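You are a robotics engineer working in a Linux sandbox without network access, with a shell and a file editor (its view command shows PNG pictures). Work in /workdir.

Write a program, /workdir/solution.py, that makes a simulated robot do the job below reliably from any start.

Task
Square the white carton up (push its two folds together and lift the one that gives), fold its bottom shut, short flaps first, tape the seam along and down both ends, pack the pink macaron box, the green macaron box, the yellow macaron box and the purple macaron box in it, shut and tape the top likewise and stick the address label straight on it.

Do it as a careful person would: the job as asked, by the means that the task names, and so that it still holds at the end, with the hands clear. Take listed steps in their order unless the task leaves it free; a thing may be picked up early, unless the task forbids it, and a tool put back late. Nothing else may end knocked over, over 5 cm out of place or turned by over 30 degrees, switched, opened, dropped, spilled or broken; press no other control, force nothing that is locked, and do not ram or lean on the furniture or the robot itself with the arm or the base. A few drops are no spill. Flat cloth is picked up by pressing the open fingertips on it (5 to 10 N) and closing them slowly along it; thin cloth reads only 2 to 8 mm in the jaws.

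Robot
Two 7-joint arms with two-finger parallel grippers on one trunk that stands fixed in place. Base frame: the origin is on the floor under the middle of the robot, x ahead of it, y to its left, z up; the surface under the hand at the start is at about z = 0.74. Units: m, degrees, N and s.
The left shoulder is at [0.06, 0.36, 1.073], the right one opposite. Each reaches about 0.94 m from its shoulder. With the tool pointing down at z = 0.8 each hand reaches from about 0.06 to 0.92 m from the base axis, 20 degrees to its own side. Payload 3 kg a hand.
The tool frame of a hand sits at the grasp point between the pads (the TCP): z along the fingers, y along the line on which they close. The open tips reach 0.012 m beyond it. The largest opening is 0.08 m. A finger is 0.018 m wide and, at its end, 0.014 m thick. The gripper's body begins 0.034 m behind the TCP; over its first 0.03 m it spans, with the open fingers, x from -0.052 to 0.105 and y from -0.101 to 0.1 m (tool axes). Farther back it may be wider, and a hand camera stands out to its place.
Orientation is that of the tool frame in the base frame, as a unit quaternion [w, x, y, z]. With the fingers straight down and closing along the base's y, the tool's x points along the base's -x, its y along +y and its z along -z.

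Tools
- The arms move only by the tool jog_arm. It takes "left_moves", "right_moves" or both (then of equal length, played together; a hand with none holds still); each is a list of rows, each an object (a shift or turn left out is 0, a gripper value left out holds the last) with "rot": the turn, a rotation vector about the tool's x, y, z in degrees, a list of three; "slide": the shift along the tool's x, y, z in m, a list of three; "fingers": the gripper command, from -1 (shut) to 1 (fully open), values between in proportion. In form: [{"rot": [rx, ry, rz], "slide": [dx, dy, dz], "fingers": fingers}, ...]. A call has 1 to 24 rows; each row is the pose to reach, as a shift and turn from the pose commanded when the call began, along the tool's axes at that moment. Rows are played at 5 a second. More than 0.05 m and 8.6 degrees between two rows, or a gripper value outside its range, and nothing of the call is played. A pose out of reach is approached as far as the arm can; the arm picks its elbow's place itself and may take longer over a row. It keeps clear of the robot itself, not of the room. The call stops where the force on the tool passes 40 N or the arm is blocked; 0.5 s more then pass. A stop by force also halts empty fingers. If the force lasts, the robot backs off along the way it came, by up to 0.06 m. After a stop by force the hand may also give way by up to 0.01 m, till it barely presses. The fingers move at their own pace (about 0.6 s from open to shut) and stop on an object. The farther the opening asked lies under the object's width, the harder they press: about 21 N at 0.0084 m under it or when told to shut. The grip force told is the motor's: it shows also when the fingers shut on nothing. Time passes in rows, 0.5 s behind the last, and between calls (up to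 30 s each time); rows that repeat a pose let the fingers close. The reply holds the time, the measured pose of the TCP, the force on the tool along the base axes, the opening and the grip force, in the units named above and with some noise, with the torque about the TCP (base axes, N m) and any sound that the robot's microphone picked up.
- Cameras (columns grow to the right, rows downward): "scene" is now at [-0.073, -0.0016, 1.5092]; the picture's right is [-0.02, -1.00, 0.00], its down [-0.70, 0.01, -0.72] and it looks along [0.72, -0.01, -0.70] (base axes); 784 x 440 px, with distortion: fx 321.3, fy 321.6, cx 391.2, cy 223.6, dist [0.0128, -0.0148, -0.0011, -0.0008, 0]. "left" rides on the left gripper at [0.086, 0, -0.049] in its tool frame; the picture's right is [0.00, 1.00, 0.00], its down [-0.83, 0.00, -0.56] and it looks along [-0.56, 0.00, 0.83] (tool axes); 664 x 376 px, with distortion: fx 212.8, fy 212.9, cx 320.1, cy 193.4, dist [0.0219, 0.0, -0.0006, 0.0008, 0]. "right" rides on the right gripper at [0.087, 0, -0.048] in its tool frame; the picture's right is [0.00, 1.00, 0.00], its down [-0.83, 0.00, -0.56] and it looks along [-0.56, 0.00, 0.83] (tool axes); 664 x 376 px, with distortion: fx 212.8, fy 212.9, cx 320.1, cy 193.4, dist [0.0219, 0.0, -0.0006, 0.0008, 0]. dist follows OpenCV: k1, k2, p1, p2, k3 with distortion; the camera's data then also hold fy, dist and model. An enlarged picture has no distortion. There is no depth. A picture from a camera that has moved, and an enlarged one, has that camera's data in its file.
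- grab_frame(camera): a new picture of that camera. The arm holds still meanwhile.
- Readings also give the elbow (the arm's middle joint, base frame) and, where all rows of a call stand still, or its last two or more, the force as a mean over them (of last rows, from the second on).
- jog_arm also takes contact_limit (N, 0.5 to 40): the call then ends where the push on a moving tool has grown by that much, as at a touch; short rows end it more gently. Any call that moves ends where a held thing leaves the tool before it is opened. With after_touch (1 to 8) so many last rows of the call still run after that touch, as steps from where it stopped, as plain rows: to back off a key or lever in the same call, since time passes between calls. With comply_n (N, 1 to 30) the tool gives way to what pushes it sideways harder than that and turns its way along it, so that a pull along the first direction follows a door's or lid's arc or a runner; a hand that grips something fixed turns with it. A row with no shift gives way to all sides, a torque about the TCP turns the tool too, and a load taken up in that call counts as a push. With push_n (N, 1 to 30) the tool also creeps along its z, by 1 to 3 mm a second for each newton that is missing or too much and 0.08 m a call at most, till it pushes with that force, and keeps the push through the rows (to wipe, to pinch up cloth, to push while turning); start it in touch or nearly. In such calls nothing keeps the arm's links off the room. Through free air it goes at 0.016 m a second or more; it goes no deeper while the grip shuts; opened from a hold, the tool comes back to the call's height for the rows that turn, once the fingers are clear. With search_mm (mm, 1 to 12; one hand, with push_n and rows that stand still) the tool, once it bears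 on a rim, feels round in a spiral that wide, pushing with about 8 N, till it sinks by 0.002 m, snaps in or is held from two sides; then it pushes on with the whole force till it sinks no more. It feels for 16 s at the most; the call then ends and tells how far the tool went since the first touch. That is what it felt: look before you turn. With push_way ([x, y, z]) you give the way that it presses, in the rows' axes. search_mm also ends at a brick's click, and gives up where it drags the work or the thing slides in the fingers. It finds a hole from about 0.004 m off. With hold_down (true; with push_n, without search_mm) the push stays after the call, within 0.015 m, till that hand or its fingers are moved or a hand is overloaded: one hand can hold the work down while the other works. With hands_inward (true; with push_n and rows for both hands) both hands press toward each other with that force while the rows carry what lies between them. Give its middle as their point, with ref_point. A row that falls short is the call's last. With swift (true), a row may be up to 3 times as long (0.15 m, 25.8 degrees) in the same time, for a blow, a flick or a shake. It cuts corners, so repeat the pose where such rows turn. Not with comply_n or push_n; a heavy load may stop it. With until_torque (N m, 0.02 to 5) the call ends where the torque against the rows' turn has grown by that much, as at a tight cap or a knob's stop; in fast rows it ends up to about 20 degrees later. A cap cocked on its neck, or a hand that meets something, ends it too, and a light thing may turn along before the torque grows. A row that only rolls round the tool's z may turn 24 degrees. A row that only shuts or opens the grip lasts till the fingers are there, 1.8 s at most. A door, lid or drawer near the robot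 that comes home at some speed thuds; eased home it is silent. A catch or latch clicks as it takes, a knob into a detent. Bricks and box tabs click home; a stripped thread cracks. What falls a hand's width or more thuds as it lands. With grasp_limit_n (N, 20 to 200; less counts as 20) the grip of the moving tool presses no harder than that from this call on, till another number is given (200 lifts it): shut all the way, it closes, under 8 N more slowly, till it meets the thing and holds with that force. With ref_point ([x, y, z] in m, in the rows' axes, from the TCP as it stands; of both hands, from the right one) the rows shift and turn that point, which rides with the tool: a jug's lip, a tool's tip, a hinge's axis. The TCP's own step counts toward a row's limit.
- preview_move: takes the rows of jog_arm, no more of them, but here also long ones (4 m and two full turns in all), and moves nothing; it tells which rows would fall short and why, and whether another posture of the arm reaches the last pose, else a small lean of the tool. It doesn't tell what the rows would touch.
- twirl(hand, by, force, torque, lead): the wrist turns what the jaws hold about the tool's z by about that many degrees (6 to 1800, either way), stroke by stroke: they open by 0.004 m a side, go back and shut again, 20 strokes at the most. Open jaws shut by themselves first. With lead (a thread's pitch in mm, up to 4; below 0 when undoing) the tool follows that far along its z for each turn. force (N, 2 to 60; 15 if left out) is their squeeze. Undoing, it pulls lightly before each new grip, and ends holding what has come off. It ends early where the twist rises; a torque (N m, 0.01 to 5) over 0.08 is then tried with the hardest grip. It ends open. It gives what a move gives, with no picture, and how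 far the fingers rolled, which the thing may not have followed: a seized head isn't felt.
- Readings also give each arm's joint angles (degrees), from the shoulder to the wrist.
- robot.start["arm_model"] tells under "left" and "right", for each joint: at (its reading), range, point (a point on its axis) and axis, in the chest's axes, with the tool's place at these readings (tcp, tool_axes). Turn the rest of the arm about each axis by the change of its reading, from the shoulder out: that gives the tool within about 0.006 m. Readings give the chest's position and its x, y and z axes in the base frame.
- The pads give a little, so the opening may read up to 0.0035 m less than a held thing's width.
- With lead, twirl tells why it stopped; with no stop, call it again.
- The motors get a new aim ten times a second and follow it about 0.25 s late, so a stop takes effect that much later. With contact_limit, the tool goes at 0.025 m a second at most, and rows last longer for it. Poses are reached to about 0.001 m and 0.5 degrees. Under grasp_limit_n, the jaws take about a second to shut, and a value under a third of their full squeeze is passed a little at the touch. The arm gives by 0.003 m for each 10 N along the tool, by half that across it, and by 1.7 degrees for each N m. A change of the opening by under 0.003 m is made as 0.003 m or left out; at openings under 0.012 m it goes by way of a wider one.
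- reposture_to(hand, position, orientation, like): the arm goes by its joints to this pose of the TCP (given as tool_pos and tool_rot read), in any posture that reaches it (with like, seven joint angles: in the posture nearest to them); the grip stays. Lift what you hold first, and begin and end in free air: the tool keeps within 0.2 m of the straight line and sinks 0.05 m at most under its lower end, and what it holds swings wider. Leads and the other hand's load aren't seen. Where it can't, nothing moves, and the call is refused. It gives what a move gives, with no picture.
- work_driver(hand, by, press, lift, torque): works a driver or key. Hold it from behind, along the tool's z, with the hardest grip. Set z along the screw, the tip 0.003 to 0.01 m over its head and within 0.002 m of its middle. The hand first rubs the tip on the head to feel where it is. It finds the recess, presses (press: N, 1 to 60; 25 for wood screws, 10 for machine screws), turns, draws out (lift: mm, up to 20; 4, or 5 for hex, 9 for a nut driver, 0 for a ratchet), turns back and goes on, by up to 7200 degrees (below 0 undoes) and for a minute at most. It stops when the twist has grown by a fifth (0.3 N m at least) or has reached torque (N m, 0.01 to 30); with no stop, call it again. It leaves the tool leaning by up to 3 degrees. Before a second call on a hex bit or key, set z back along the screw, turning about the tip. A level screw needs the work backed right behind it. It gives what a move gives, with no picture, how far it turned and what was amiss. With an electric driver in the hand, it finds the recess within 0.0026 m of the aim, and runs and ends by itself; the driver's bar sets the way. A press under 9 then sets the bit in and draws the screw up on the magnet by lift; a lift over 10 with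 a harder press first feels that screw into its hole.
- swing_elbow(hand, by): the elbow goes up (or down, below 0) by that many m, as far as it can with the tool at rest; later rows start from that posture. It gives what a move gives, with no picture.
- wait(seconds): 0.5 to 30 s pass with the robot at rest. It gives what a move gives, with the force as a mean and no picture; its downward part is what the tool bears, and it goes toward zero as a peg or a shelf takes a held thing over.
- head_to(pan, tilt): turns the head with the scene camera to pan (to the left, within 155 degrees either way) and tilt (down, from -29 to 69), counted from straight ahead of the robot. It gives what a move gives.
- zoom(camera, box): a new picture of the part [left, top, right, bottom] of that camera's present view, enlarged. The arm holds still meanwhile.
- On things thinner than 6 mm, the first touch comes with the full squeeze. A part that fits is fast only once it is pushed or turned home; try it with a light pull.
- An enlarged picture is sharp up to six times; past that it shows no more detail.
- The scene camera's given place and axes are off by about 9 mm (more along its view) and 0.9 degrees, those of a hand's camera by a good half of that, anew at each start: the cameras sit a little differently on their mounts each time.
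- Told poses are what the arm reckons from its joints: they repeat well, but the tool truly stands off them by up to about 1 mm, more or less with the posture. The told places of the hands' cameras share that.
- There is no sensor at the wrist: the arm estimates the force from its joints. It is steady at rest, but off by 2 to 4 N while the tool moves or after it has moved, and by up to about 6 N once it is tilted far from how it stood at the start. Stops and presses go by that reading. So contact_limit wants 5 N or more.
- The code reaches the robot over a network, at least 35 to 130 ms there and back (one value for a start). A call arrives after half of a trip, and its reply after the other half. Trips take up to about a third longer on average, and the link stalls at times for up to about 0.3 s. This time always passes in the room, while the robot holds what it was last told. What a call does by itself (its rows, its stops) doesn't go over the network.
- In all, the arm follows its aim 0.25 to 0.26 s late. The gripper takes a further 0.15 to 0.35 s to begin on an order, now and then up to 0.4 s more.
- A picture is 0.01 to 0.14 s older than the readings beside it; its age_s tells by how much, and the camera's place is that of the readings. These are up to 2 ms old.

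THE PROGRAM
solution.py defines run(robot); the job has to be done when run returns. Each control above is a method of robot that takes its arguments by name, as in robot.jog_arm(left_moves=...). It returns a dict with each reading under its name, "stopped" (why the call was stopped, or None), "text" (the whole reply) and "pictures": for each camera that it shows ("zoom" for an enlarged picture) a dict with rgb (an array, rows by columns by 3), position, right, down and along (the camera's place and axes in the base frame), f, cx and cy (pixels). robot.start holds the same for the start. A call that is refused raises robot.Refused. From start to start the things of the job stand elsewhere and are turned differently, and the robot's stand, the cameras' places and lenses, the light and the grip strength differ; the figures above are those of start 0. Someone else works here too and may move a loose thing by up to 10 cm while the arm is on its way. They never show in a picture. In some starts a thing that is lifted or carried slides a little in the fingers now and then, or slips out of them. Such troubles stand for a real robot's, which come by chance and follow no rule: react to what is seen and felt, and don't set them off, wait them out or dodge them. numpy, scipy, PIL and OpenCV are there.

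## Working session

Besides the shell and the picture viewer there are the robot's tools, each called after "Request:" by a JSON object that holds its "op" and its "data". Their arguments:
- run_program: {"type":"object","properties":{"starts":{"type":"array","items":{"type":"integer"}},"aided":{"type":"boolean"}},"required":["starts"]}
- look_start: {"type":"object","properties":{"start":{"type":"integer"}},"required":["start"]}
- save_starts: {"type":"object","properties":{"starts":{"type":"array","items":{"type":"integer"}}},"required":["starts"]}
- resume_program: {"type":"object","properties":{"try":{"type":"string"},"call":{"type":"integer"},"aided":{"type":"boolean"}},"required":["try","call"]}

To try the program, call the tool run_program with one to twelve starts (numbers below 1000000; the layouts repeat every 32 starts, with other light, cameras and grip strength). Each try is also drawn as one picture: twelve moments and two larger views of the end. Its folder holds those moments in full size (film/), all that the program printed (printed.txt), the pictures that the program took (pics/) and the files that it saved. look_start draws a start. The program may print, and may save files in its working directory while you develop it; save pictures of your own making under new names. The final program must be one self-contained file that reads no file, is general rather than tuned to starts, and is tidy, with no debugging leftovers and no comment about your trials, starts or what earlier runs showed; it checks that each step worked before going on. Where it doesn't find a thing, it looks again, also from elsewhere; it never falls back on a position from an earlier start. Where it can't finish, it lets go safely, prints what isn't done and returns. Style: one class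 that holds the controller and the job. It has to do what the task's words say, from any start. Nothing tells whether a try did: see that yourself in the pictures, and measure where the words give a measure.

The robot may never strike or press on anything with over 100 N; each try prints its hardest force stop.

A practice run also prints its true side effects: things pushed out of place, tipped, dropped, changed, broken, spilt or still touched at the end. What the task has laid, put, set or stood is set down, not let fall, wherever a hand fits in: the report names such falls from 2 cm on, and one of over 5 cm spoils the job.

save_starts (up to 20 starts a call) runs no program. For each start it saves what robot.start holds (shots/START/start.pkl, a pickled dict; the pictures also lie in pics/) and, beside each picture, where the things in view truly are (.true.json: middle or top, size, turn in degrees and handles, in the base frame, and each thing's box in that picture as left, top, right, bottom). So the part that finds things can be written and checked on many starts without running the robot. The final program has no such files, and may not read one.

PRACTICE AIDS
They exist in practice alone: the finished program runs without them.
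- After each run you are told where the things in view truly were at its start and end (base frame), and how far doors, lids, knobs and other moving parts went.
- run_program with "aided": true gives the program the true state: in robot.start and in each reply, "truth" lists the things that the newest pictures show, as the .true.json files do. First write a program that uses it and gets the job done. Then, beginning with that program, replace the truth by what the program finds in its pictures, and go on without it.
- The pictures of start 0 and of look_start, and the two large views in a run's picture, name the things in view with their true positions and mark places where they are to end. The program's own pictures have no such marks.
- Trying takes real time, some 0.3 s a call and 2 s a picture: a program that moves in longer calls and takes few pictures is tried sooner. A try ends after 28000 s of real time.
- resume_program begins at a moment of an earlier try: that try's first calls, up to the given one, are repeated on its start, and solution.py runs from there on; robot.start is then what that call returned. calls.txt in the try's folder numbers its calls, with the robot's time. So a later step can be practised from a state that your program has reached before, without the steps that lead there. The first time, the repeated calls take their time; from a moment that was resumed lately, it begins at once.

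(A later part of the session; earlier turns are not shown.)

```bash
cd /workdir/dev; sed -n 1,400p job.py
```

```text
    # ------------------------------------------------------------------ squaring the carton up

    @property
    def along(self):
        return heading(self.yaw)

    @property
    def across(self):
        return heading(self.yaw + 90)

    def on_carton(self, along=0.0, across=0.0, level=0.0):
        return self.centre + self.along * along + self.across * across + Z * level

    def feeder(self):
        centre, yaw = self.things['label']
        return outline(centre + heading(yaw) * 0.026, yaw, (0.06, 0.06))

    def clutter(self, but='carton'):
        """Outline points of all that lies on the table, but for one thing."""
        rings = [self.feeder()] + [outline(*self.things[name], BOX[:2] / 2) for name in self.unpacked if name != but]
        if but != 'carton':
            carton = (*self.things['flat'], FLAT_HALF) if self.centre is None else (self.centre, self.yaw, vec(END_HINGE, SIDE_HINGE))
            rings += [outline(*carton[:2], carton[2] * scale) for scale in (1, 0.75, 0.5)]
        centre, yaw = self.things['gun']
        for middle, half in ((vec(0.036, 0.0075, 0), (0.05, 0.055)), (vec(-0.08, -0.0165, 0), (0.075, 0.012)),
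                             (vec(0.11, -0.03, 0), (0.045, 0.033))):
            rings.append(outline(centre + turn(Z, yaw) @ middle, yaw, half))
        return np.vstack(rings)

    def plan_slide(self):
        """Poses (centre, yaw) that take the flat carton to a place with room for a hand at each fold."""
        start, start_yaw = self.things['flat']
        clutter, best = self.clutter(), None
        for y in np.arange(-0.06, 0.13, 0.01):
            for yaw in (-12, -6, 0, 6, 12):
                goal = vec(max(self.table_edge + 0.06, 0.46), y, 0)
                room = min(rectangle_gap(clutter, goal, yaw, (0.045, FLAT_HALF[1])), 0.045)
                for early_turn, early_shift in ((0.5, 0.5), (1, 0.5), (0, 0.5), (0.5, 0), (0.5, 1), (1, 1), (0, 0)):
                    middle = vec((start[0] + goal[0]) / 2, start[1] + (y - start[1]) * early_shift, 0)
                    way = np.array([[*start, start_yaw], [*middle, start_yaw + (yaw - start_yaw) * early_turn], [*goal, yaw]])
                    poses = [a + (b - a) * part for a, b in zip(way, way[1:]) for part in (0.25, 0.5, 0.75, 1)]
                    gap = min(0.02, *(rectangle_gap(clutter, pose[:3], pose[3], FLAT_HALF) for pose in poses))
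                    merit = gap + room - 0.05 * abs(y - 0.03) - 0.0003 * abs(yaw)
                    if best is None or merit > best[0] + 1e-6:
                        best = merit, [(pose[:3], pose[3]) for pose in poses]
        return best[1]

    def slide_flat_carton(self):
        """Draws the flat carton into the clear under the fingertips of both hands."""
        def fingertips(centre, yaw, lift):
            return [(centre + heading(yaw + 90) * SIDE[hand] * 0.108 + Z * (TABLE + level + lift),
                     leaning(heading(yaw + 90) * SIDE[hand], 0), 0.025) for hand, level in zip(HANDS, (0.020, 0.0225))]

        for attempt in range(4):
            way = self.plan_slide()
            centre, yaw = self.things['flat']
            if np.linalg.norm(way[-1][0] - centre) < 0.015 and abs(way[-1][1] - yaw) < 8:
                return
            self.move_both([fingertips(centre, yaw, 0.2), fingertips(centre, yaw, 0.08)])
            if self.has_moved('flat', HANDS, CAMERAS):
                continue
            press = -0.0005 * attempt
            self.move_both([fingertips(centre, yaw, 0.015)], speed=0.1)
            self.move_both([fingertips(centre, yaw, press)], speed=0.04)
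            self.move_both([fingertips(*pose, press) for pose in way], speed=0.08, spin=20)
            self.move_both([fingertips(*way[-1], 0.06)])
            self.park()
            self.things['flat'] = way[-1]
            self.find_thing('flat')
            if np.linalg.norm(way[-1][0] - self.things['flat'][0]) < 0.015:
                return
        self.require(False, 'the flat carton would not slide into the clear')

    @staticmethod
    def at_folds(left_fold, right_fold, leans=(0, 0), pitch=0):
        """Poses that lay the sides of the parted fingers against the carton's two folds."""
        diagonal = unit((left_fold - right_fold) * [1, 1, 0])
        poses = []
        for hand, fold, lean in zip(HANDS, (left_fold, right_fold), leans):
            axes = turn(diagonal, pitch) @ leaning(diagonal * SIDE[hand], lean)
            poses.append((fold - axes @ vec(-FINGER, 0, 0.007), axes, 0.025))
        return poses

    def holding_folds(self, middle, diagonal, corner, pitch):
        """Poses that hold the carton by its folds with its walls opened to the given corner angle."""
        span = np.sqrt(LENGTH ** 2 + WIDTH ** 2 + 2 * LENGTH * WIDTH * cos(corner)) + 0.004
        steepest = np.degrees(np.arctan2(LENGTH * sin(corner), WIDTH + LENGTH * cos(corner)))
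        lean = max(np.interp(corner, [60, 90], [12, 25]), 0.29 * pitch)
        return self.at_folds(middle + diagonal * span / 2, middle - diagonal * span / 2, (max(lean, steepest - 42), lean), pitch)

    def open_and_stand(self):
        """Pushes the folds together, lifts the left one, bends the creases and stands the carton bottom up."""
        centre, yaw = self.things['flat']
        diagonal, half = heading(yaw + 90), FLAT_HALF[1]
        middle = centre - heading(yaw) * 0.022 + Z * (TABLE + 0.007)

        def beside(gap, lift=0.0):
            return self.at_folds(middle + diagonal * (half + gap) + Z * lift, middle - diagonal * (half + gap) + Z * lift)

        self.move_both([beside(0.012, 0.2), beside(0.012, 0.08)])
        if self.has_moved('flat', HANDS, CAMERAS):
            return False
        self.move_both([beside(0.012, 0.02)], speed=0.1)
        self.move_both([beside(0.012)], speed=0.05)
        pivot = middle - diagonal * (half - 0.009) - Z * 0.002
        self.move_both([self.at_folds(middle + diagonal * (half - 0.009), pivot)], speed=0.02, may_stop=True)
        self.move_both([self.at_folds(pivot + (diagonal * cos(angle) + Z * sin(angle)) * (2 * half - 0.018), pivot)
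                        for angle in (1, 2, 3, 4, 6, 8, 10, 13, 16)], speed=0.04, may_stop=True)
        raised = middle * [1, 1, 0] + Z * (TABLE + 0.22)
        self.move_both([self.holding_folds(raised, diagonal, corner, 0) for corner in (45, 60, 75, 90)], speed=0.08)
        place = vec(min(self.table_edge + 0.11, 0.575), centre[1], raised[2])
        self.move_both([self.holding_folds(raised + (place - raised) * part, heading(yaw * (1 - part) + 90), 90, 90 * part)
                        for part in np.arange(1, 7) / 6], speed=0.08, spin=25)
        self.move_both([self.holding_folds(place, Y, corner, 90) for corner in (100, 110, 118, 124)], speed=0.04, hold=4)
        standing = place * [1, 1, 0] + Z * (TABLE + 0.16)
        self.move_both([self.holding_folds(place, Y, 114, 90), self.holding_folds(place, Y, 105, 90),
                        self.holding_folds(standing, Y, 105, 90)], speed=0.05)
        self.move_both([self.holding_folds(standing, Y, corner, 90) for corner in (90, 75, 55)], speed=0.05)
        self.move_both([self.holding_folds(standing + Z * 0.16, Y, 45, 90), self.holding_folds(standing + Z * 0.24, Y, 20, 25)])
        self.centre, self.yaw = place * [1, 1, 0], 56
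        return True

    def free_depth(self, rim):
        """How far back there is room at the height of the carton's rim, since what stands behind leans away."""
        return self.table_back + 0.5 * (rim - RIM_UPRIGHT)

    def work_place(self, rim):
        """Where both arms reach all of the carton, with room behind it for the gun and beside it for the hand that takes the gun."""
        x = max(self.table_edge + 0.085, np.clip(self.free_depth(rim) - 0.345, 0.485, 0.55))
        place, (position, axes, _) = vec(x, np.interp(x, [0.5, 0.57], [0.04, 0]), 0), self.over_handle(0)
        room = rectangle_gap(position + HAND_CORNERS @ axes.T, place, WORK_YAW, (1, SIDE_HINGE))
        return place + Y * max(0, 0.022 - room)

    def square_up(self):
        self.survey()
        for name in BOXES:
            self.make_handy(name, self.packing_place())
        for _ in range(3):
            self.slide_flat_carton()
            self.measure_depth()
            stood = self.open_and_stand()
            self.park()
            if stood and self.find_carton(0, 0):
                return
            self.centre = None
            self.find_thing('flat')
        self.require(False, 'the carton did not open and stand')

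    # ------------------------------------------------------------------ flaps

    def at_flap(self, hand, kind, angle, inward, lean, reach=0.06, lift=0.0):
        """A pose with both fingertips on a flap, to push it inward or outward.

        The angle is 0 for an upright flap and 90 for a shut one. The right hand works the right long flap
        and the far short one; there its camera is turned away from what stands behind the carton.
        """
        outward = (self.across if kind == 'long' else -self.along) * SIDE[hand]
        hinge = self.centre + (outward * SIDE_HINGE + Z * self.rim if kind == 'long'
                               else outward * END_HINGE + Z * (self.rim - CARD))
        side = 1 if inward else -1
        to_edge, normal = Z * cos(angle) - outward * sin(angle), side * (outward * cos(angle) + Z * sin(angle))
        axes = leaning(outward, lean)
        if side * (angle + lean) >= 0:
            position = hinge + to_edge * reach + normal * (0.002 + FINGER * abs(axes[:, 0] @ normal)) - axes[:, 2] * TIP
        else:
            position = hinge + to_edge * FLAP + normal * 0.002 - axes @ vec(-side * FINGER, 0, TIP - FLAP + reach)
        if kind == 'short' and hand == RIGHT:
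            axes = axes @ turn(Z, 180)
        return position + Z * lift, axes, 0.07

    def at_flaps(self, *arguments, **options):
        return [self.at_flap(hand, *arguments, **options) for hand in HANDS]

    def circling(self, *bearings):
        """Waypoints over the flaps, from the short ones (bearing 0) round to the long ones (90)."""
        pairs = []
        for bearing in bearings:
            outward, middle = heading(self.yaw + 180 - bearing), self.on_carton(level=self.rim + 0.125)
            pairs.append([(middle + outward * 0.16, leaning(outward, 0), 0.07),
                          (middle - outward * 0.16, leaning(heading(self.yaw + 180 + bearing), 0), 0.07)])
        return pairs

    def reach_inside(self, kind):
        self.move_both([self.at_flaps(kind, 10, False, 20, lift=0.06)])
        self.move_both([self.at_flaps(kind, 10, False, 20), self.at_flaps(kind, -20, False, 12)], speed=0.1)

    def spread(self, kind, angle, seconds=0):
        """Bends a pair of flaps outward from within, so that they stay out of the way."""
        def pushing(step, lift=0.0):
            return self.at_flaps(kind, step, False, 12 + step / 5, lift=lift)

        self.move_both([*map(pushing, np.linspace(-35, angle, 5))], speed=0.09, hold=seconds)
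        self.move_both([*map(pushing, np.linspace(angle + 15, -35, 3)), pushing(-35, 0.07)], speed=0.14)

    def carry(self, place, *grip):
        """Slides the carton to a place between two hands that bear on its long flaps."""
        start, start_yaw, way = self.centre, self.yaw, []
        for part in np.arange(1, 7) / 6:
            self.centre, self.yaw = start + (place - start) * part, start_yaw + (WORK_YAW - start_yaw) * part
            way.append(self.at_flaps('long', *grip))
        self.move_both(way, speed=0.08, spin=25)

    def carry_from_within(self, place):
        middle = self.on_carton(level=self.rim + 0.135)
        self.move_both([[(middle + heading(bearing) * SIDE[hand] * 0.16, leaning(heading(bearing) * SIDE[hand], 0), 0.07) for hand in HANDS]
                        for bearing in np.linspace(90, self.yaw + 90, 4)[1:]])
        self.reach_inside('long')
        self.carry(place, -20, False, 12)

    def crease_short_flaps(self, start):
        """Folds both short flaps well past shut, since they spring back."""
        self.move_both(self.circling(90, 60, 30) + [self.at_flaps('short', start, True, -6, lift=0.07)])
        self.move_both([self.at_flaps('short', start, True, -6)], speed=0.15)
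        self.move_both([self.at_flaps('short', angle, True, np.clip(angle / 4, -6, 23), np.interp(angle, [60, 110], [0.055, 0.048]))
                        for angle in np.linspace(start, 125, 15)[1:]], speed=0.08)
        self.call('wait', seconds=8)
        self.move_both([self.at_flaps('short', 90, True, 23, 0.055, lift) for lift in (0, 0.1)], speed=0.14)
        self.move_both(self.circling(10, 35, 60, 90))

    def shut_long_flap(self, hand):
        def pushing(angle):
            return self.at_flap(hand, 'long', angle, True, 10 + 0.28 * max(angle, 0), np.interp(angle, [0, 50, 90], [0.075, 0.048, 0.042]))

        self.move_one(hand, *map(pushing, (-30, -15, 0)), speed=0.1)
        self.move_one(hand, *map(pushing, np.arange(7.5, 91, 7.5)), speed=0.07)
        self.move_one(hand, self.shifted(hand, -Z * 0.0025))

    def shut_long_flaps(self):
        """The left hand keeps both short flaps down while the first long flap comes over them."""
        self.move_both([self.at_flaps('long', -70, True, 10, lift=0.08)])
        self.move_both([self.at_flaps('long', -70, True, 10)], speed=0.15)
        self.move_both([self.at_flaps('long', angle, True, 10) for angle in (-55, -45, -30, -15, 2)], speed=0.1, hold=0.6)
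        self.carry(self.work_place(self.rim), 2, True, 10)
        self.move_both([self.at_flaps('long', angle, True, 10) for angle in (-15, -30, -40)], speed=0.12)
        self.park()
        self.require(self.find_carton(73, -13), 'the short flaps did not stay down')
        outside = {hand: [self.at_flap(hand, 'long', -40, True, 10, lift=lift) for lift in (0.07, 0)] for hand in HANDS}
        over, above, down = [(self.on_carton(0, 0.05, self.rim + level), leaning(self.across, 0), 0.08)
                             for level in (0.117, 0.057, 0.0045)]
        self.move([over, above], outside[RIGHT])
        self.move_one(LEFT, down, speed=0.05)
        self.shut_long_flap(RIGHT)
        self.move_one(LEFT, over, *outside[LEFT])
        self.shut_long_flap(LEFT)
        self.call('wait', seconds=6)
        self.move_both([self.at_flaps('long', 70, True, 30, 0.045), self.at_flaps('long', 45, True, 25, 0.05),
                        self.at_flaps('long', 45, True, 20, 0.05, lift=0.05)], speed=0.12)
        self.park()
        self.require(self.find_carton(89, 52), 'the long flaps do not lie over the short ones')

    def fold_bottom(self):
        self.carry_from_within(self.work_place(self.rim))
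        self.spread('long', -80)
        self.crease_short_flaps(-20)
        self.shut_long_flaps()

    def fold_top(self):
        self.crease_short_flaps(-75)
        self.shut_long_flaps()

    # ------------------------------------------------------------------ tape

    @staticmethod
    def gun_grasp():
        """Where the hand takes the gun, in the gun's own frame: by its handle, close to the roll, where its weight pries least."""
        return vec(-0.0345, HANDLE_MIDDLE[1], 0.004), leaning(-X, -14)

    def over_handle(self, lift):
        (centre, yaw), (point, tool) = self.things['gun'], self.gun_grasp()
        return centre + turn(Z, yaw) @ point + Z * (GUN_LEVEL + lift), turn(Z, yaw) @ tool, 0.06

    def take_gun(self):
        for _ in range(5):
            self.move_one(RIGHT, self.over_handle(0.3), self.over_handle(0.11))
            if self.has_moved('gun', [RIGHT]):
                continue
            self.move_one(RIGHT, self.over_handle(0.045))
            if (self.move_one(RIGHT, self.over_handle(0), speed=0.06, may_stop=True)
                    and self.take_hold(RIGHT, self.gun_grasp(), 'red', HANDLE_MIDDLE, HANDLE, 200)):
                return
            self.set_fingers(RIGHT, 0.06, hold=0.4)
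            self.park(RIGHT)
            self.find_thing('gun')
        self.require(False, 'the tape gun could not be gripped')

    def lift_gun(self):
        """Tips the gun up on its toe before it leaves the table, since lying flat it would swing down in the grip."""
        def tipped(part, lift):
            axes = level @ turn(Y, 10 * min(part, 1)) @ turn(X, 28 * part)
            return self.holding(centre + (level - axes) @ GUN_TOE + Z * lift, axes)

        centre, level = self.held['home']
        self.held['home'] = self.gun_home = self.gun_home or (centre, level)
        self.move_one(RIGHT, *(tipped(part, 0.005 * part) for part in (0.25, 0.5, 0.75, 1)), speed=0.03, spin=15)
        self.move_one(RIGHT, tipped(1.6, 0.17), speed=0.1, gently=True)

    def roller_at(self, along, height, tilt, across=0.0):
        """The right hand's pose with the gun's roller at a place over the seam; at tilt 0 its nose points down."""
        gun_axes = turn(self.across, tilt) @ np.column_stack([-Z, self.along, -self.across])
        return self.holding(self.on_carton(along, self.lane + across, self.rim + CARD / 2 + height) - gun_axes @ GUN_ROLLER, gun_axes)

    def hold_seam(self):
        """The left hand presses both long flaps shut, a finger on each, near the end where the tape will finish."""
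        axes, top = turn(self.across, -20) @ leaning(-self.along, 0), self.rim + CARD / 2
        self.move_one(LEFT, (self.on_carton(-0.09, 0.1, top + 0.16), leaning(self.across - self.along, 0), 0.05),
                      (self.on_carton(-0.08, 0, top + 0.12), axes), (self.on_carton(-0.075, 0, top + 0.067), axes))
        self.move_one(LEFT, (self.on_carton(-0.075, 0, top + 0.011), axes), speed=0.05)

    def hold_beside_seam(self):
        axes, top = leaning(self.across, 40), self.rim + CARD / 2
        self.move_one(LEFT, self.shifted(LEFT, Z * 0.05),
                      (self.on_carton(-0.1, 0.15, top + 0.12), leaning(self.across - self.along, 0), 0.07),
                      (self.on_carton(0, 0.16, top + 0.09), axes), (self.on_carton(0, 0.06, top + 0.03), axes))
        self.move_one(LEFT, (self.on_carton(0, 0.06, top + 0.0095), axes), speed=0.03)

    def roll_tape(self, *way, speed=0.035):
        """Runs the roller along (along, height, tilt) places; tells whether tape was heard to come off the roll."""
        self.sounds = []
        self.move_one(RIGHT, *(self.roller_at(*place) for place in way), speed=speed, spin=20)
        return self.heard('rip')

    def feel_for_carton(self, place, way, force):
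        """Steps the roller on from a free place till it presses with a force or begins to pry the grip; tells where, if it does."""
        place, outward, snug, felt = vec(*place), -(self.along * way[0] + Z * way[1]), self.opening(RIGHT), []
        self.roll_tape(place)
        for _ in range(20):
            place[:2] += 0.0015 * vec(*way)
            self.roll_tape(place, speed=0.02)
            felt.append(self.force(RIGHT) @ outward)
            if felt[-1] - np.median(felt[:3]) > force or self.opening(RIGHT) > snug + 0.0004:
                return place
        return None

    def tape_stretch(self, clear, run, way, force):
        """Brings the roller from a clear place on to the carton and rolls it on by a run; tells where it ended.

        Tape only takes close to the seam, so where none is heard the gun goes back and tries a little to each side.
        """
        clear, run, inward, lane = vec(*clear), vec(*run), vec(*way, 0), self.lane
        for aside, harder in ((0, 0), (0, 0.002), (-0.008, 0.001), (0.008, 0.001), (-0.016, 0.003), (0.016, 0.003)):
            self.lane = lane + aside
            self.allow_for_slip()
            start = self.feel_for_carton(clear, way, force)
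            if start is None:
                self.roll_tape(clear)
                clear, run = clear + 0.25 * run, 0.75 * run
                continue
            start += inward * harder
            if self.roll_tape(start, start + run, speed=0.025):
                return start + run
            self.roll_tape(clear + run)
        self.require(False, 'the tape does not take')

    def tape_wall(self, side, start, finish, tilt):
        clear = side * (END_HINGE + CARD / 2 + ROLLER_RADIUS + 0.01)
        return self.tape_stretch((clear, start, tilt), (0, finish - start, 0), (-side, 0), 5.5)

    def tape_top(self, place, goal):
        """Rolls on along the seam to (along, tilt) in stretches that each have to draw tape; tells where it ended."""
        count = int(np.ceil((place[0] - goal[0]) / 0.055))
        run = vec(goal[0] - place[0], 0.0003 * count, goal[1] - place[2]) / count
        for _ in range(count):
            if self.roll_tape(place + run):
                place = place + run
                continue
            self.roll_tape(place + run + (0, 0.008, 0))
            back = vec(min(0.025, END_HINGE - 0.006 - place[0]), 0, 0)
            place = self.tape_stretch(place + back + (0, 0.009, 0), run - back, (0, -1), 8)
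        return place

    def round_corner(self, side, angles, tilts):
        """Carries the roller round an end of the seam, clear of it; angle 0 is on the wall and 90 on top."""
        radius = ROLLER_RADIUS + 0.007
        self.roll_tape(*[(side * (END_HINGE + CARD / 2 + radius * cos(angle)), radius * sin(angle) - 0.002 * cos(angle), tilt)
                         for angle, tilt in zip(np.linspace(*angles, 5), np.linspace(*tilts, 5))])

    def lay_strip(self):
        """Lays one strip up the far end, along the seam and down the near end, and cuts it there.

        On the walls the gun points as straight at them as there is room for: a side load on its nose pries the grip open.
        """
        end, near_tilt = END_HINGE + CARD / 2, -86
        far_tilt = min(np.interp(self.free_depth(self.rim) - self.centre[0], [0.3, 0.337], [45, 60]),
                       np.interp(np.linalg.norm((self.centre - self.shoulder(RIGHT))[:2]), [0.615, 0.67], [60, 45]))
        self.move_one(RIGHT, self.roller_at(end + 0.027, 0.01, far_tilt), self.roller_at(end + 0.023, -TAIL, far_tilt), speed=0.08, spin=30)
        self.tape_wall(1, -TAIL, -0.004, far_tilt)
        self.round_corner(1, (0, 90), (far_tilt, 5))
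        place = self.tape_stretch((end - 0.006, ROLLER_RADIUS + 0.007, 3), (-0.04, 0, -4), (0, -1), 8)
        place = self.tape_top(place, (0.03, -5))
        self.hold_beside_seam()
        self.tape_top(place, (0.003 - end, -18))
        self.round_corner(-1, (90, 0), (-20, near_tilt))
        self.cut_tape(self.tape_wall(-1, -0.008, -TAIL, near_tilt)[0])
        self.move_one(RIGHT, self.roller_at(-end - 0.04, -TAIL, -40), self.roller_at(-end - 0.05, 0.04, -20), speed=0.1)

    def cut_tape(self, wall):
        """Rocks the gun forward, with its roller on the near wall, till the blade has gone through the tape."""
        for attempt in range(3):
            if attempt:
```

```bash
cd /workdir/dev; sed -n 400,790p job.py
```

```text
            if attempt:
                touch = self.feel_for_carton((wall - 0.008, -TAIL, -52), (1, 0), 1.5 + attempt)
                self.require(touch is not None, 'the roller does not meet the carton')
                wall = touch[0] + 0.002
            for tilt in (-55, -47, -43, -40, -37, -34):
                self.roll_tape((wall - 0.002, -TAIL, tilt))
                if self.heard('snap'):
                    return
        self.require(False, 'the tape was not cut')

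    def use_gun(self, particular):
        """Takes the gun to the seam and back. A particular try lays no tape if the gun sits badly in the grip."""
        self.lift_gun()
        self.move_one(RIGHT, self.roller_at(END_HINGE, 0.07, 10, -0.15), speed=0.125, spin=38, gently=True)
        self.take_posture(RIGHT, self.aim[RIGHT], TAPING_JOINTS)
        self.move_one(RIGHT, self.roller_at(END_HINGE + 0.027, 0.05, 10), speed=0.125, gently=True)
        if self.allow_for_slip() or not particular:
            self.lay_strip()
        self.move_one(RIGHT, self.roller_at(0, 0.08, 0, -0.12))
        self.put_down(*self.gun_home, 0.25)

    def tidy_gun(self):
        """Sees to it that the gun lies where it was taken from."""
        for _ in range(4):
            self.find_thing('gun')
            (centre, yaw), (home, level) = self.things['gun'], self.gun_home
            if np.linalg.norm((centre - home)[:2]) < 0.022 and abs(wrap(yaw - azimuth(level[:, 0]))) < 13:
                return
            self.take_gun()
            self.unless_dropped(lambda: (self.lift_gun(), self.put_down(home, level, 0.12)))
            self.park(RIGHT)
        self.require(False, 'the tape gun is not back in its place')

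    def tape_seam(self):
        """Tapes the seam shut. If the gun slips out on the way, it is taken up again and the strip begun anew."""
        self.gun_home = None
        for attempt in range(6):
            self.lane = 0.0
            self.hold_seam()
            self.take_gun()
            self.unless_dropped(self.use_gun, attempt < 3)
            self.park()
            shut = self.find_carton(90, 90)
            if shut and self.seam_is_taped():
                return self.tidy_gun()
            self.require(shut or self.find_carton(89, 52) or self.find_carton(90, 70), 'the flaps have come open')
            self.find_thing('gun')
        self.require(False, 'the tape does not hold the seam')

    # ------------------------------------------------------------------ packing

    def turn_upright(self):
        """Squeezes the long walls between both hands and rolls the carton over on to its taped bottom."""
        def squeezing(level, roll, lean, gap=-0.004):
            poses = []
            for hand in HANDS:
                outward, camera = self.across * SIDE[hand], turn(self.across, roll) @ -Z
                axes = tool_axes(-outward * cos(lean) - camera * sin(lean), camera)
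                reach = SIDE_HINGE + CARD / 2 + gap + FINGER * abs(sin(lean))
                poses.append((self.centre + Z * level + outward * reach - axes[:, 2] * TIP, axes, 0.08))
            return poses

        start, carried, finish = RIM_BOTTOM_UP - 0.0865, TABLE + 0.21, TABLE + 0.0875
        self.move_both([squeezing(TABLE + 0.33, 0, -60, 0.1), squeezing(TABLE + 0.26, 0, -38, 0.03), squeezing(start, 0, -38, 0.015)])
        self.move_both([squeezing(start, 0, -38)], speed=0.04)
        self.move_both([squeezing(carried, 0, -20)] + [squeezing(carried, roll, lean) for roll, lean in ((45, -5), (90, 0), (135, 5), (180, 20))]
                       + [squeezing(finish + 0.015, 180, 25)], speed=0.1)
        self.move_both([squeezing(finish - 0.001, 180, 25)], speed=0.03)
        self.rim = RIM_UPRIGHT
        self.move_both([squeezing(finish, 180, 25, 0.02), squeezing(TABLE + 0.26, 180, 25, 0.05), squeezing(TABLE + 0.3, 90, 0, 0.1)])
        self.park()
        self.require(self.find_carton(0, 0), 'the carton does not stand on its bottom')

    def spread_top(self):
        self.carry_from_within(self.packing_place())
        self.spread('long', -88, 3)
        self.move_both(self.circling(90, 60, 30, 10))
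        self.reach_inside('short')
        self.spread('short', -100, 4)
        self.move_both(self.circling(10, 35, 60, 90))
        self.park()
        self.require(self.find_carton(-56, -46), 'the top flaps did not stay open')

    @staticmethod
    def box_grasp(depth):
        """Where the hand takes a box, in the box's own frame: near its top, leaning so that the camera rides high."""
        return vec(-0.008, 0, BOX[2] / 2 - depth), leaning(X, -14)

    def shoulder(self, hand):
        return vec(*self.readings['chest position']) + vec(0.06, 0.36 * SIDE[hand], 0)

    def overreach(self, hand, pose):
        """By how much a pose lies beyond what the arm reaches in comfort."""
        return np.linalg.norm(pose[0] - pose[1][:, 2] * 0.21 - self.shoulder(hand)) - 0.79

    def overhang(self, pose):
        """By how much a hand would stand out over the end of the table, towards the wall."""
        return self.table_side - (pose[0] + HAND_CORNERS @ pose[1].T)[:, 1].min()

    def hovering(self, hand, pose, lift):
        """A pose above another, kept off the wall and drawn in towards the shoulder as far as the arm needs."""
        position, axes, opening = pose
        position = position + Z * lift + Y * max(0, self.overhang(pose))
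        back = unit((self.shoulder(hand) - position) * [1, 1, 0])
        return position + back * max(0, self.overreach(hand, (position, axes)) + 0.01), axes, opening

    def hindrance(self, hand, pose, clutter):
        """By how much a grip lies out of reach or too near the wall, or leaves the fingers short of room."""
        room = rectangle_gap(clutter, pose[0], azimuth(pose[1][:, 1]), (pose[2] / 2 + 0.018, 0.012))
        among_things = pose[0][2] < TABLE + BOX[2] + TIP
        return max(0, self.overreach(hand, pose), self.overhang(pose), (0.004 - room) * among_things)

    def box_grip(self, name, centre, yaw, depth=0.002, rolls=(0, -7, 7), like=None):
        """The hand and pose that suit a box at a place on the table best, and what hinders them.

        A roll adds reach, or lifts the hand over the feeder. With like, the grip is to be the same hand's, turned the same way.
        """
        hand = like[0] if like else LEFT if centre[1] > 0.04 else RIGHT
        (point, tool), outward = self.box_grasp(depth), azimuth(centre - self.shoulder(hand)) * SIDE[hand]
        by_feeder, clutter, grips = rectangle_gap(self.feeder(), centre, yaw, (0.06, 0.1)) < 0.01, self.clutter(but=name), []
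        height, tilt = self.fallen.get(name, (0, np.eye(3)))
        for bearing, roll in product(wrap(yaw * SIDE[hand] - 90, 180) + vec(90, -90, 270), rolls):
            box_axes = tilt @ turn(Z, bearing * SIDE[hand]) @ turn(X, roll)
            too_low = by_feeder and roll * ((self.feeder().mean(axis=0) - centre) @ box_axes[:, 1]) <= 0
            unsuited = box_axes[:, 0] @ like[1][1][:, 0] < 0 if like else not -5 < bearing - outward < 215
            for opening in (0.066, 0.059) if abs(roll) < 10 else (0.08,):
                pose = centre + Z * (TABLE + BOX[2] / 2 + height) + box_axes @ point, box_axes @ tool, opening
                hindrance = self.hindrance(hand, pose, clutter) + unsuited
                grips.append((1000 * hindrance + 10 * too_low + 0.2 * abs(roll) + 0.01 * abs(bearing - 110) - opening, pose, hindrance))
        return hand, *min(grips, key=lambda grip: grip[0])[1:]

    def room_to_grip(self, centre, yaw, place):
        """The gap between a hand on a box and the spread flaps of a carton at the given place."""
        body = outline(centre, yaw, (0.09, 0.1))
        return min(rectangle_gap(body, place, WORK_YAW, half) for half in ((0.115, 0.15), (0.19, 0.08)))

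    def packing_place(self):
        """Where the open carton stands clear of everything and leaves the most room to pick the boxes up."""
        def merit(place):
            rooms = [min(0.03, self.room_to_grip(*self.things[name], place)) for name in self.unpacked]
            footing = rectangle_gap(self.clutter(), place, WORK_YAW, (END_HINGE, SIDE_HINGE))
            return sum(rooms) + 4 * min(footing, 0.025) - 0.05 * np.linalg.norm(place - middle)

        middle = self.work_place(RIM_UPRIGHT)
        return max((vec(middle[0], y, 0) for y in np.arange(middle[1], -0.101, -0.01)), key=merit)

    def take_box(self, name, depth=0.002, rolls=(0, -7, 7)):
        """Grips a box and lifts it off the table; tells whether that worked."""
        hand, pose, _ = self.box_grip(name, *self.things[name], depth, rolls)
        sideways = (self.park_pose(hand)[1] + pose[1])[:, 0] + Y * SIDE[hand] * 0.3
        self.move_one(hand, self.hovering(hand, (pose[0], tool_axes(pose[1][:, 2], sideways), pose[2]), 0.27),
                      self.hovering(hand, pose, 0.2), self.hovering(hand, pose, 0.1))
        if not self.has_moved(name, [hand]):
            pose = self.box_grip(name, *self.things[name], depth, rolls, like=(hand, pose))[1]
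            self.move_one(hand, (pose[0] + Z * 0.03, *pose[1:]))
            self.move_one(hand, pose, contact_limit=10, may_stop=True)
            if self.aim[hand][0][2] < pose[0][2] + 0.006 and self.take_hold(hand, self.box_grasp(depth), name, np.zeros(3), BOX, 25):
                self.move_one(hand, self.shifted(hand, Z * 0.03), speed=0.1, may_stop=True)
                if self.still_holds():
                    return True
            self.set_fingers(hand, pose[2])
        self.park(hand)
        return False

    def carry_box(self, name, deliver, *grip):
        """Takes a box and delivers it; tells whether it was gripped and stayed in the fingers."""
        if not self.take_box(name, *grip):
            return False
        hand = self.held['hand']
        self.fallen.pop(name, None)
        delivered = self.unless_dropped(deliver, hand)
        if not delivered:
            self.things[name], self.fallen[name] = (self.aim[hand][0] * [1, 1, 0], self.things[name][1]), (0, np.eye(3))
        self.park(hand)
        return delivered

    def is_handy(self, name, centre, yaw, place):
        return self.box_grip(name, centre, yaw)[2] < 0.003 and self.room_to_grip(centre, yaw, place) > 0

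    def plan_draw(self, name, hand):
        """The short, free slide that lets a box be gripped: off the wall or a neighbour, or into reach."""
        (centre, yaw), clutter = self.things[name], self.clutter(but=name)
        outward = azimuth(centre - self.shoulder(hand))

        def drawback(shift):
            gap = min(rectangle_gap(clutter, centre + shift * part, yaw, BOX[:2] / 2) for part in (0.25, 0.5, 0.75, 1))
            hindrance = self.box_grip(name, centre + shift - unit(shift) * 0.012, yaw, rolls=[0])[2]
            return hindrance + max(0, -gap, self.table_edge + 0.07 - (centre + shift)[0]) + 0.05 * np.linalg.norm(shift)

        return min((heading(outward + bearing * SIDE[hand]) * distance
                    for bearing, distance in product(range(0, 271, 15), (0.025, 0.04, 0.06, 0.09, 0.12))), key=drawback)

    def draw_box(self, name, hand):
        """Slides a box under the fingertips."""
        shift = self.plan_draw(name, hand)
        forward, height = unit(shift), self.fallen.get(name, [0])[0]

        def fingertips(lift, drawn=0):
            axes, top = leaning(forward, 20), self.things[name][0] + Z * (TABLE + BOX[2] + height + FINGER * sin(20))
            return self.hovering(hand, (top + shift * drawn - forward * 0.008 - axes[:, 2] * TIP, axes, 0.012), lift)

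        bearings = np.linspace(90, wrap(azimuth(forward) * SIDE[hand] - 135) + 135, 4)[1:3]
        turning = [(self.park_pose(hand)[0], leaning(heading(bearing * SIDE[hand]), 0)) for bearing in bearings]
        self.move_one(hand, *turning, fingertips(0.2), fingertips(0.06))
        self.move_one(hand, fingertips(0.012), speed=0.1)
        self.move_one(hand, fingertips(-0.002), speed=0.03)
        self.move_one(hand, fingertips(-0.002, 1), speed=0.04)
        self.move_one(hand, fingertips(0.05, 1), fingertips(0.2, 1), *turning[::-1])
        self.park(hand)

    def bring_box_near(self, name, place):
        """Moves a box that lies too far off, or in the way of the flaps, to a free spot."""
        centre, yaw = self.things[name]
        side = SIDE[self.box_grip(name, centre, yaw)[0]]
        clutter = self.clutter(but=name)
        spots = [vec(x, y * side, 0) for x in np.arange(self.table_edge + 0.09, 0.8, 0.02) for y in np.arange(0.24, 0.5, 0.02)]
        spots = [spot for spot in spots if self.is_handy(name, spot - Y * 0.01, yaw, place) and self.room_to_grip(spot, yaw, place) > 0.02]
        self.require(spots, f'there is no free spot for the {name} box')
        spot = max(spots, key=lambda spot: min(0.045, rectangle_gap(clutter, spot, yaw, BOX[:2] / 2)) - 0.02 * np.linalg.norm(spot - centre))

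        def deliver(hand):
            self.move_one(hand, self.hovering(hand, self.shifted(hand, 0), 0.07), speed=0.12)
            self.put_down(spot + Z * (TABLE + BOX[2] / 2), self.held['home'][1], 0.1)

        if self.carry_box(name, deliver, *REACHING_GRIP):
            self.things[name] = spot, yaw

    def make_handy(self, name, place):
        """Sees to it that a box lies where a hand can take it to a carton at the given place."""
        for _ in range(6):
            if self.is_handy(name, *self.things[name], place):
                return
            hand, pose, hindrance = self.box_grip(name, *self.things[name], *REACHING_GRIP)
            only_in_the_way = self.room_to_grip(*self.things[name], place) <= 0
            only_far = self.overreach(hand, self.box_grip(name, *self.things[name])[1]) > 0.003
            if hindrance < 0.003 and (only_in_the_way or only_far):
                self.bring_box_near(name, place)
            else:
                self.draw_box(name, hand)
            self.find_thing(name)
        self.require(False, f'the {name} box lies where it cannot be gripped')

    def lower_into_carton(self, hand, slot, roll):
        """Sets the held box across the carton, and nudges its neighbour up on the way.

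        The hand rolls so that its body dips inside and clears the end wall.
        """
        def inside(lift, short=0.0):
            outward = self.along * np.sign(slot)
            rolled = turn(np.cross(outward, Z), roll)
            low_edge = self.on_carton(slot, 0, TABLE + 2 * CARD + 0.004 + lift) - outward * (BOX[1] / 2 + short)
            return self.holding(low_edge + rolled @ (outward * BOX[1] + Z * BOX[2]) / 2, rolled @ turn(Z, self.yaw + 90 * SIDE[hand]))

        self.move_one(hand, self.hovering(hand, self.shifted(hand, 0), inside(0.21)[0][2] - self.aim[hand][0][2]))
        for attempt, short in enumerate((0.014, 0.024, 0.006)):
            if attempt:
                self.move_one(hand, inside(0.21, short), (self.park_pose(hand)[0], self.aim[hand][1]))
                self.require(self.find_carton(-56, -46), 'the carton is no longer open')
            self.move_one(hand, inside(0.21, short))
            self.allow_for_slip()
            self.move_one(hand, inside(0.15, short), speed=0.12)
            self.move_one(hand, inside(0.02, short), inside(0.02), inside(0), contact_limit=8, may_stop=True)
            self.require(self.still_holds(), 'a box slipped out of the fingers')
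            if self.aim[hand][0][2] < inside(0.014)[0][2]:
                break
        self.require(self.aim[hand][0][2] < inside(0.055)[0][2], 'a box does not go into the carton')
        self.release(BOX[1] + 0.009, 0.025)

    def pack_box(self, name, slot, roll):
        for _ in range(6):
            self.make_handy(name, self.centre)
            self.carry_box(name, lambda hand: self.lower_into_carton(hand, slot, roll))
            self.require(self.find_carton(-56, -46), 'the carton is no longer open')
            if self.box_is_inside(name):
                return self.unpacked.remove(name)
            self.find_thing(name)
        self.require(False, f'the {name} box is not in the carton')

    def pack(self):
        self.spread_top()
        for name, (slot, roll) in zip(BOXES, ((0.088, 25), (-0.088, 25), (0.04, 19), (-0.04, 16))):
            self.pack_box(name, slot, roll)

    # ------------------------------------------------------------------ label

    @staticmethod
    def pinching(hinge, forward, slope, opening=None):
        """The left hand's pose with a corner of the pads on the label's near third, which slopes up from its hinge."""
        to_hinge, left = forward * cos(slope) - Z * sin(slope), np.cross(Z, forward)
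        axes = tool_axes(to_hinge * cos(50) - left * sin(50), -left * cos(50) - to_hinge * sin(50))
        return hinge - to_hinge * 0.037, axes, opening

    def take_label(self):
        """Pinches the end of the label that stands out over the feeder and peels it off."""
        for _ in range(4):
            centre, yaw = self.things['label']
            forward = heading(yaw)
            hinge = centre - forward * LABEL_LENGTH / 6 + Z * (LABEL_LEVEL - 0.001)
            self.move_one(LEFT, (hinge - forward * 0.1 + Z * 0.25, leaning(-forward, 0), 0.05),
                          self.pinching(hinge - forward * 0.06 + Z * 0.15, forward, 45))
            if self.has_moved('label', [LEFT], ['scene', RIGHT]):
                continue
            self.move_one(LEFT, self.pinching(hinge - forward * 0.04, forward, 32), speed=0.12)
            self.move_one(LEFT, self.pinching(hinge, forward, 32), speed=0.05)
            self.set_fingers(LEFT, 0, hold=0.6, grasp_limit_n=200)
            self.move_one(LEFT, self.pinching(hinge - forward * 0.07 + Z * 0.1, forward, 40), speed=0.04)
            self.move_one(LEFT, self.shifted(LEFT, Z * 0.06))
            if not self.sight('label', ['scene', RIGHT], 0.6):
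                return
            self.set_fingers(LEFT, 0.05)
        self.require(False, 'the label did not come off the feeder')

    def pressing(self, along, across, lift):
        """The right hand's pose with its shut fingertips on the carton's top."""
        axes = leaning(-self.across, 35)
        return self.on_carton(along, across, self.rim + CARD / 2 + FINGER * sin(35) + lift) - axes[:, 2] * TIP, axes, 0.0

    def stick_label(self):
        """Lays the label far end first on the left half of the top, and presses it down from there."""
        third, top, lane = LABEL_LENGTH / 3, self.rim + CARD / 2, LABEL_WIDTH / 2 - 0.003
        self.take_label()
        shown = self.on_carton(0, 0.12, top + 0.13)
        self.move_one(LEFT, self.pinching(shown - self.along * 0.015 + Z * 0.005, self.along, 15))
        twist = self.find_stripe(self.views_of(shown, (0.1, 0.1), ['scene', RIGHT], shown[2] + 0.03), shown - Z * 0.004, 30)
        self.require(twist is not None, 'the label is not in the fingers')
        far_end, forward = self.on_carton(LABEL_LENGTH / 2, lane, top), heading(self.yaw - twist)

        def laying(rise, slope, lift=0.0):
            return self.pinching(far_end + 2 * third * (Z * sin(rise) - self.along * cos(rise)) + Z * lift, forward, slope)

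        self.move_one(LEFT, laying(50, 40, 0.03))
        self.move_one(LEFT, laying(50, 40, -0.001), speed=0.04)
        self.move_one(LEFT, laying(35, 45), laying(20, 55), laying(10, 62), laying(3, 66), speed=0.04, spin=15)
        self.move_one(RIGHT, self.pressing(third, -0.08, 0.1), self.pressing(third, lane - 0.015, 0.015))
        self.move_one(RIGHT, self.pressing(third, lane - 0.015, -0.003), speed=0.03)
        self.set_fingers(LEFT, 0.02, hold=0.4)
        self.move_one(LEFT, self.shifted(LEFT, Z * 0.015 - self.along * 0.045), speed=0.025)
        self.move_one(LEFT, self.shifted(LEFT, Z * 0.1 + self.across * 0.1))
        self.park(LEFT)
        for along in (0, -third):
            self.move_one(RIGHT, self.shifted(RIGHT, Z * 0.025), self.pressing(along, lane, 0.022), speed=0.1)
            self.move_one(RIGHT, self.pressing(along, lane, -0.003), speed=0.04, hold=0.4)
        self.move_one(RIGHT, self.shifted(RIGHT, Z * 0.03), speed=0.05)
        self.park()
        self.require(self.find_carton(90, 90), 'the parcel is not to be seen')
        twist = self.find_stripe(self.carton_views, self.on_carton(0, lane, top), 0)
        self.require(twist is not None and abs(twist) < 8, 'the label does not lie straight on the carton')

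    # ------------------------------------------------------------------ the whole job

    def let_go(self):
        """Leaves off safely: what is held goes back to its place and the hands go clear."""
        try:
            if self.still_holds():
                hand = self.held['hand']
                home = self.held['home']
                self.move_one(hand, self.shifted(hand, Z * 0.12 - X * 0.02), speed=0.05, may_stop=True)
                self.move_one(hand, (self.park_pose(hand)[0] + X * 0.05 + Z * 0.04, self.aim[hand][1]), speed=0.1, may_stop=True)
                if self.still_holds():
                    self.unless_dropped(self.put_down, *home, 0.25)
            self.park()
        except (RuntimeError, self.robot.Refused) as trouble:
            print('The hands could not go clear:', trouble)

    def steps(self):
        return [('square the carton up', self.square_up), ('fold its bottom shut', self.fold_bottom),
                ('tape the bottom', self.tape_seam), ('turn the carton upright', self.turn_upright),
                ('pack the boxes', self.pack), ('fold the top shut', self.fold_top),
                ('tape the top', self.tape_seam), ('stick the label on', self.stick_label)]

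    def run(self):
        steps = self.steps()
        for index, (_, step) in enumerate(steps):
            try:
                step()
            except (RuntimeError, self.robot.Refused) as trouble:
                self.let_go()
                print(f'Stopped because {trouble}. Not done:', '; '.join(name for name, _ in steps[index:]))
                return
        print('The carton is packed, taped and labelled.')


def run(robot):
    Packer(robot).run()
```

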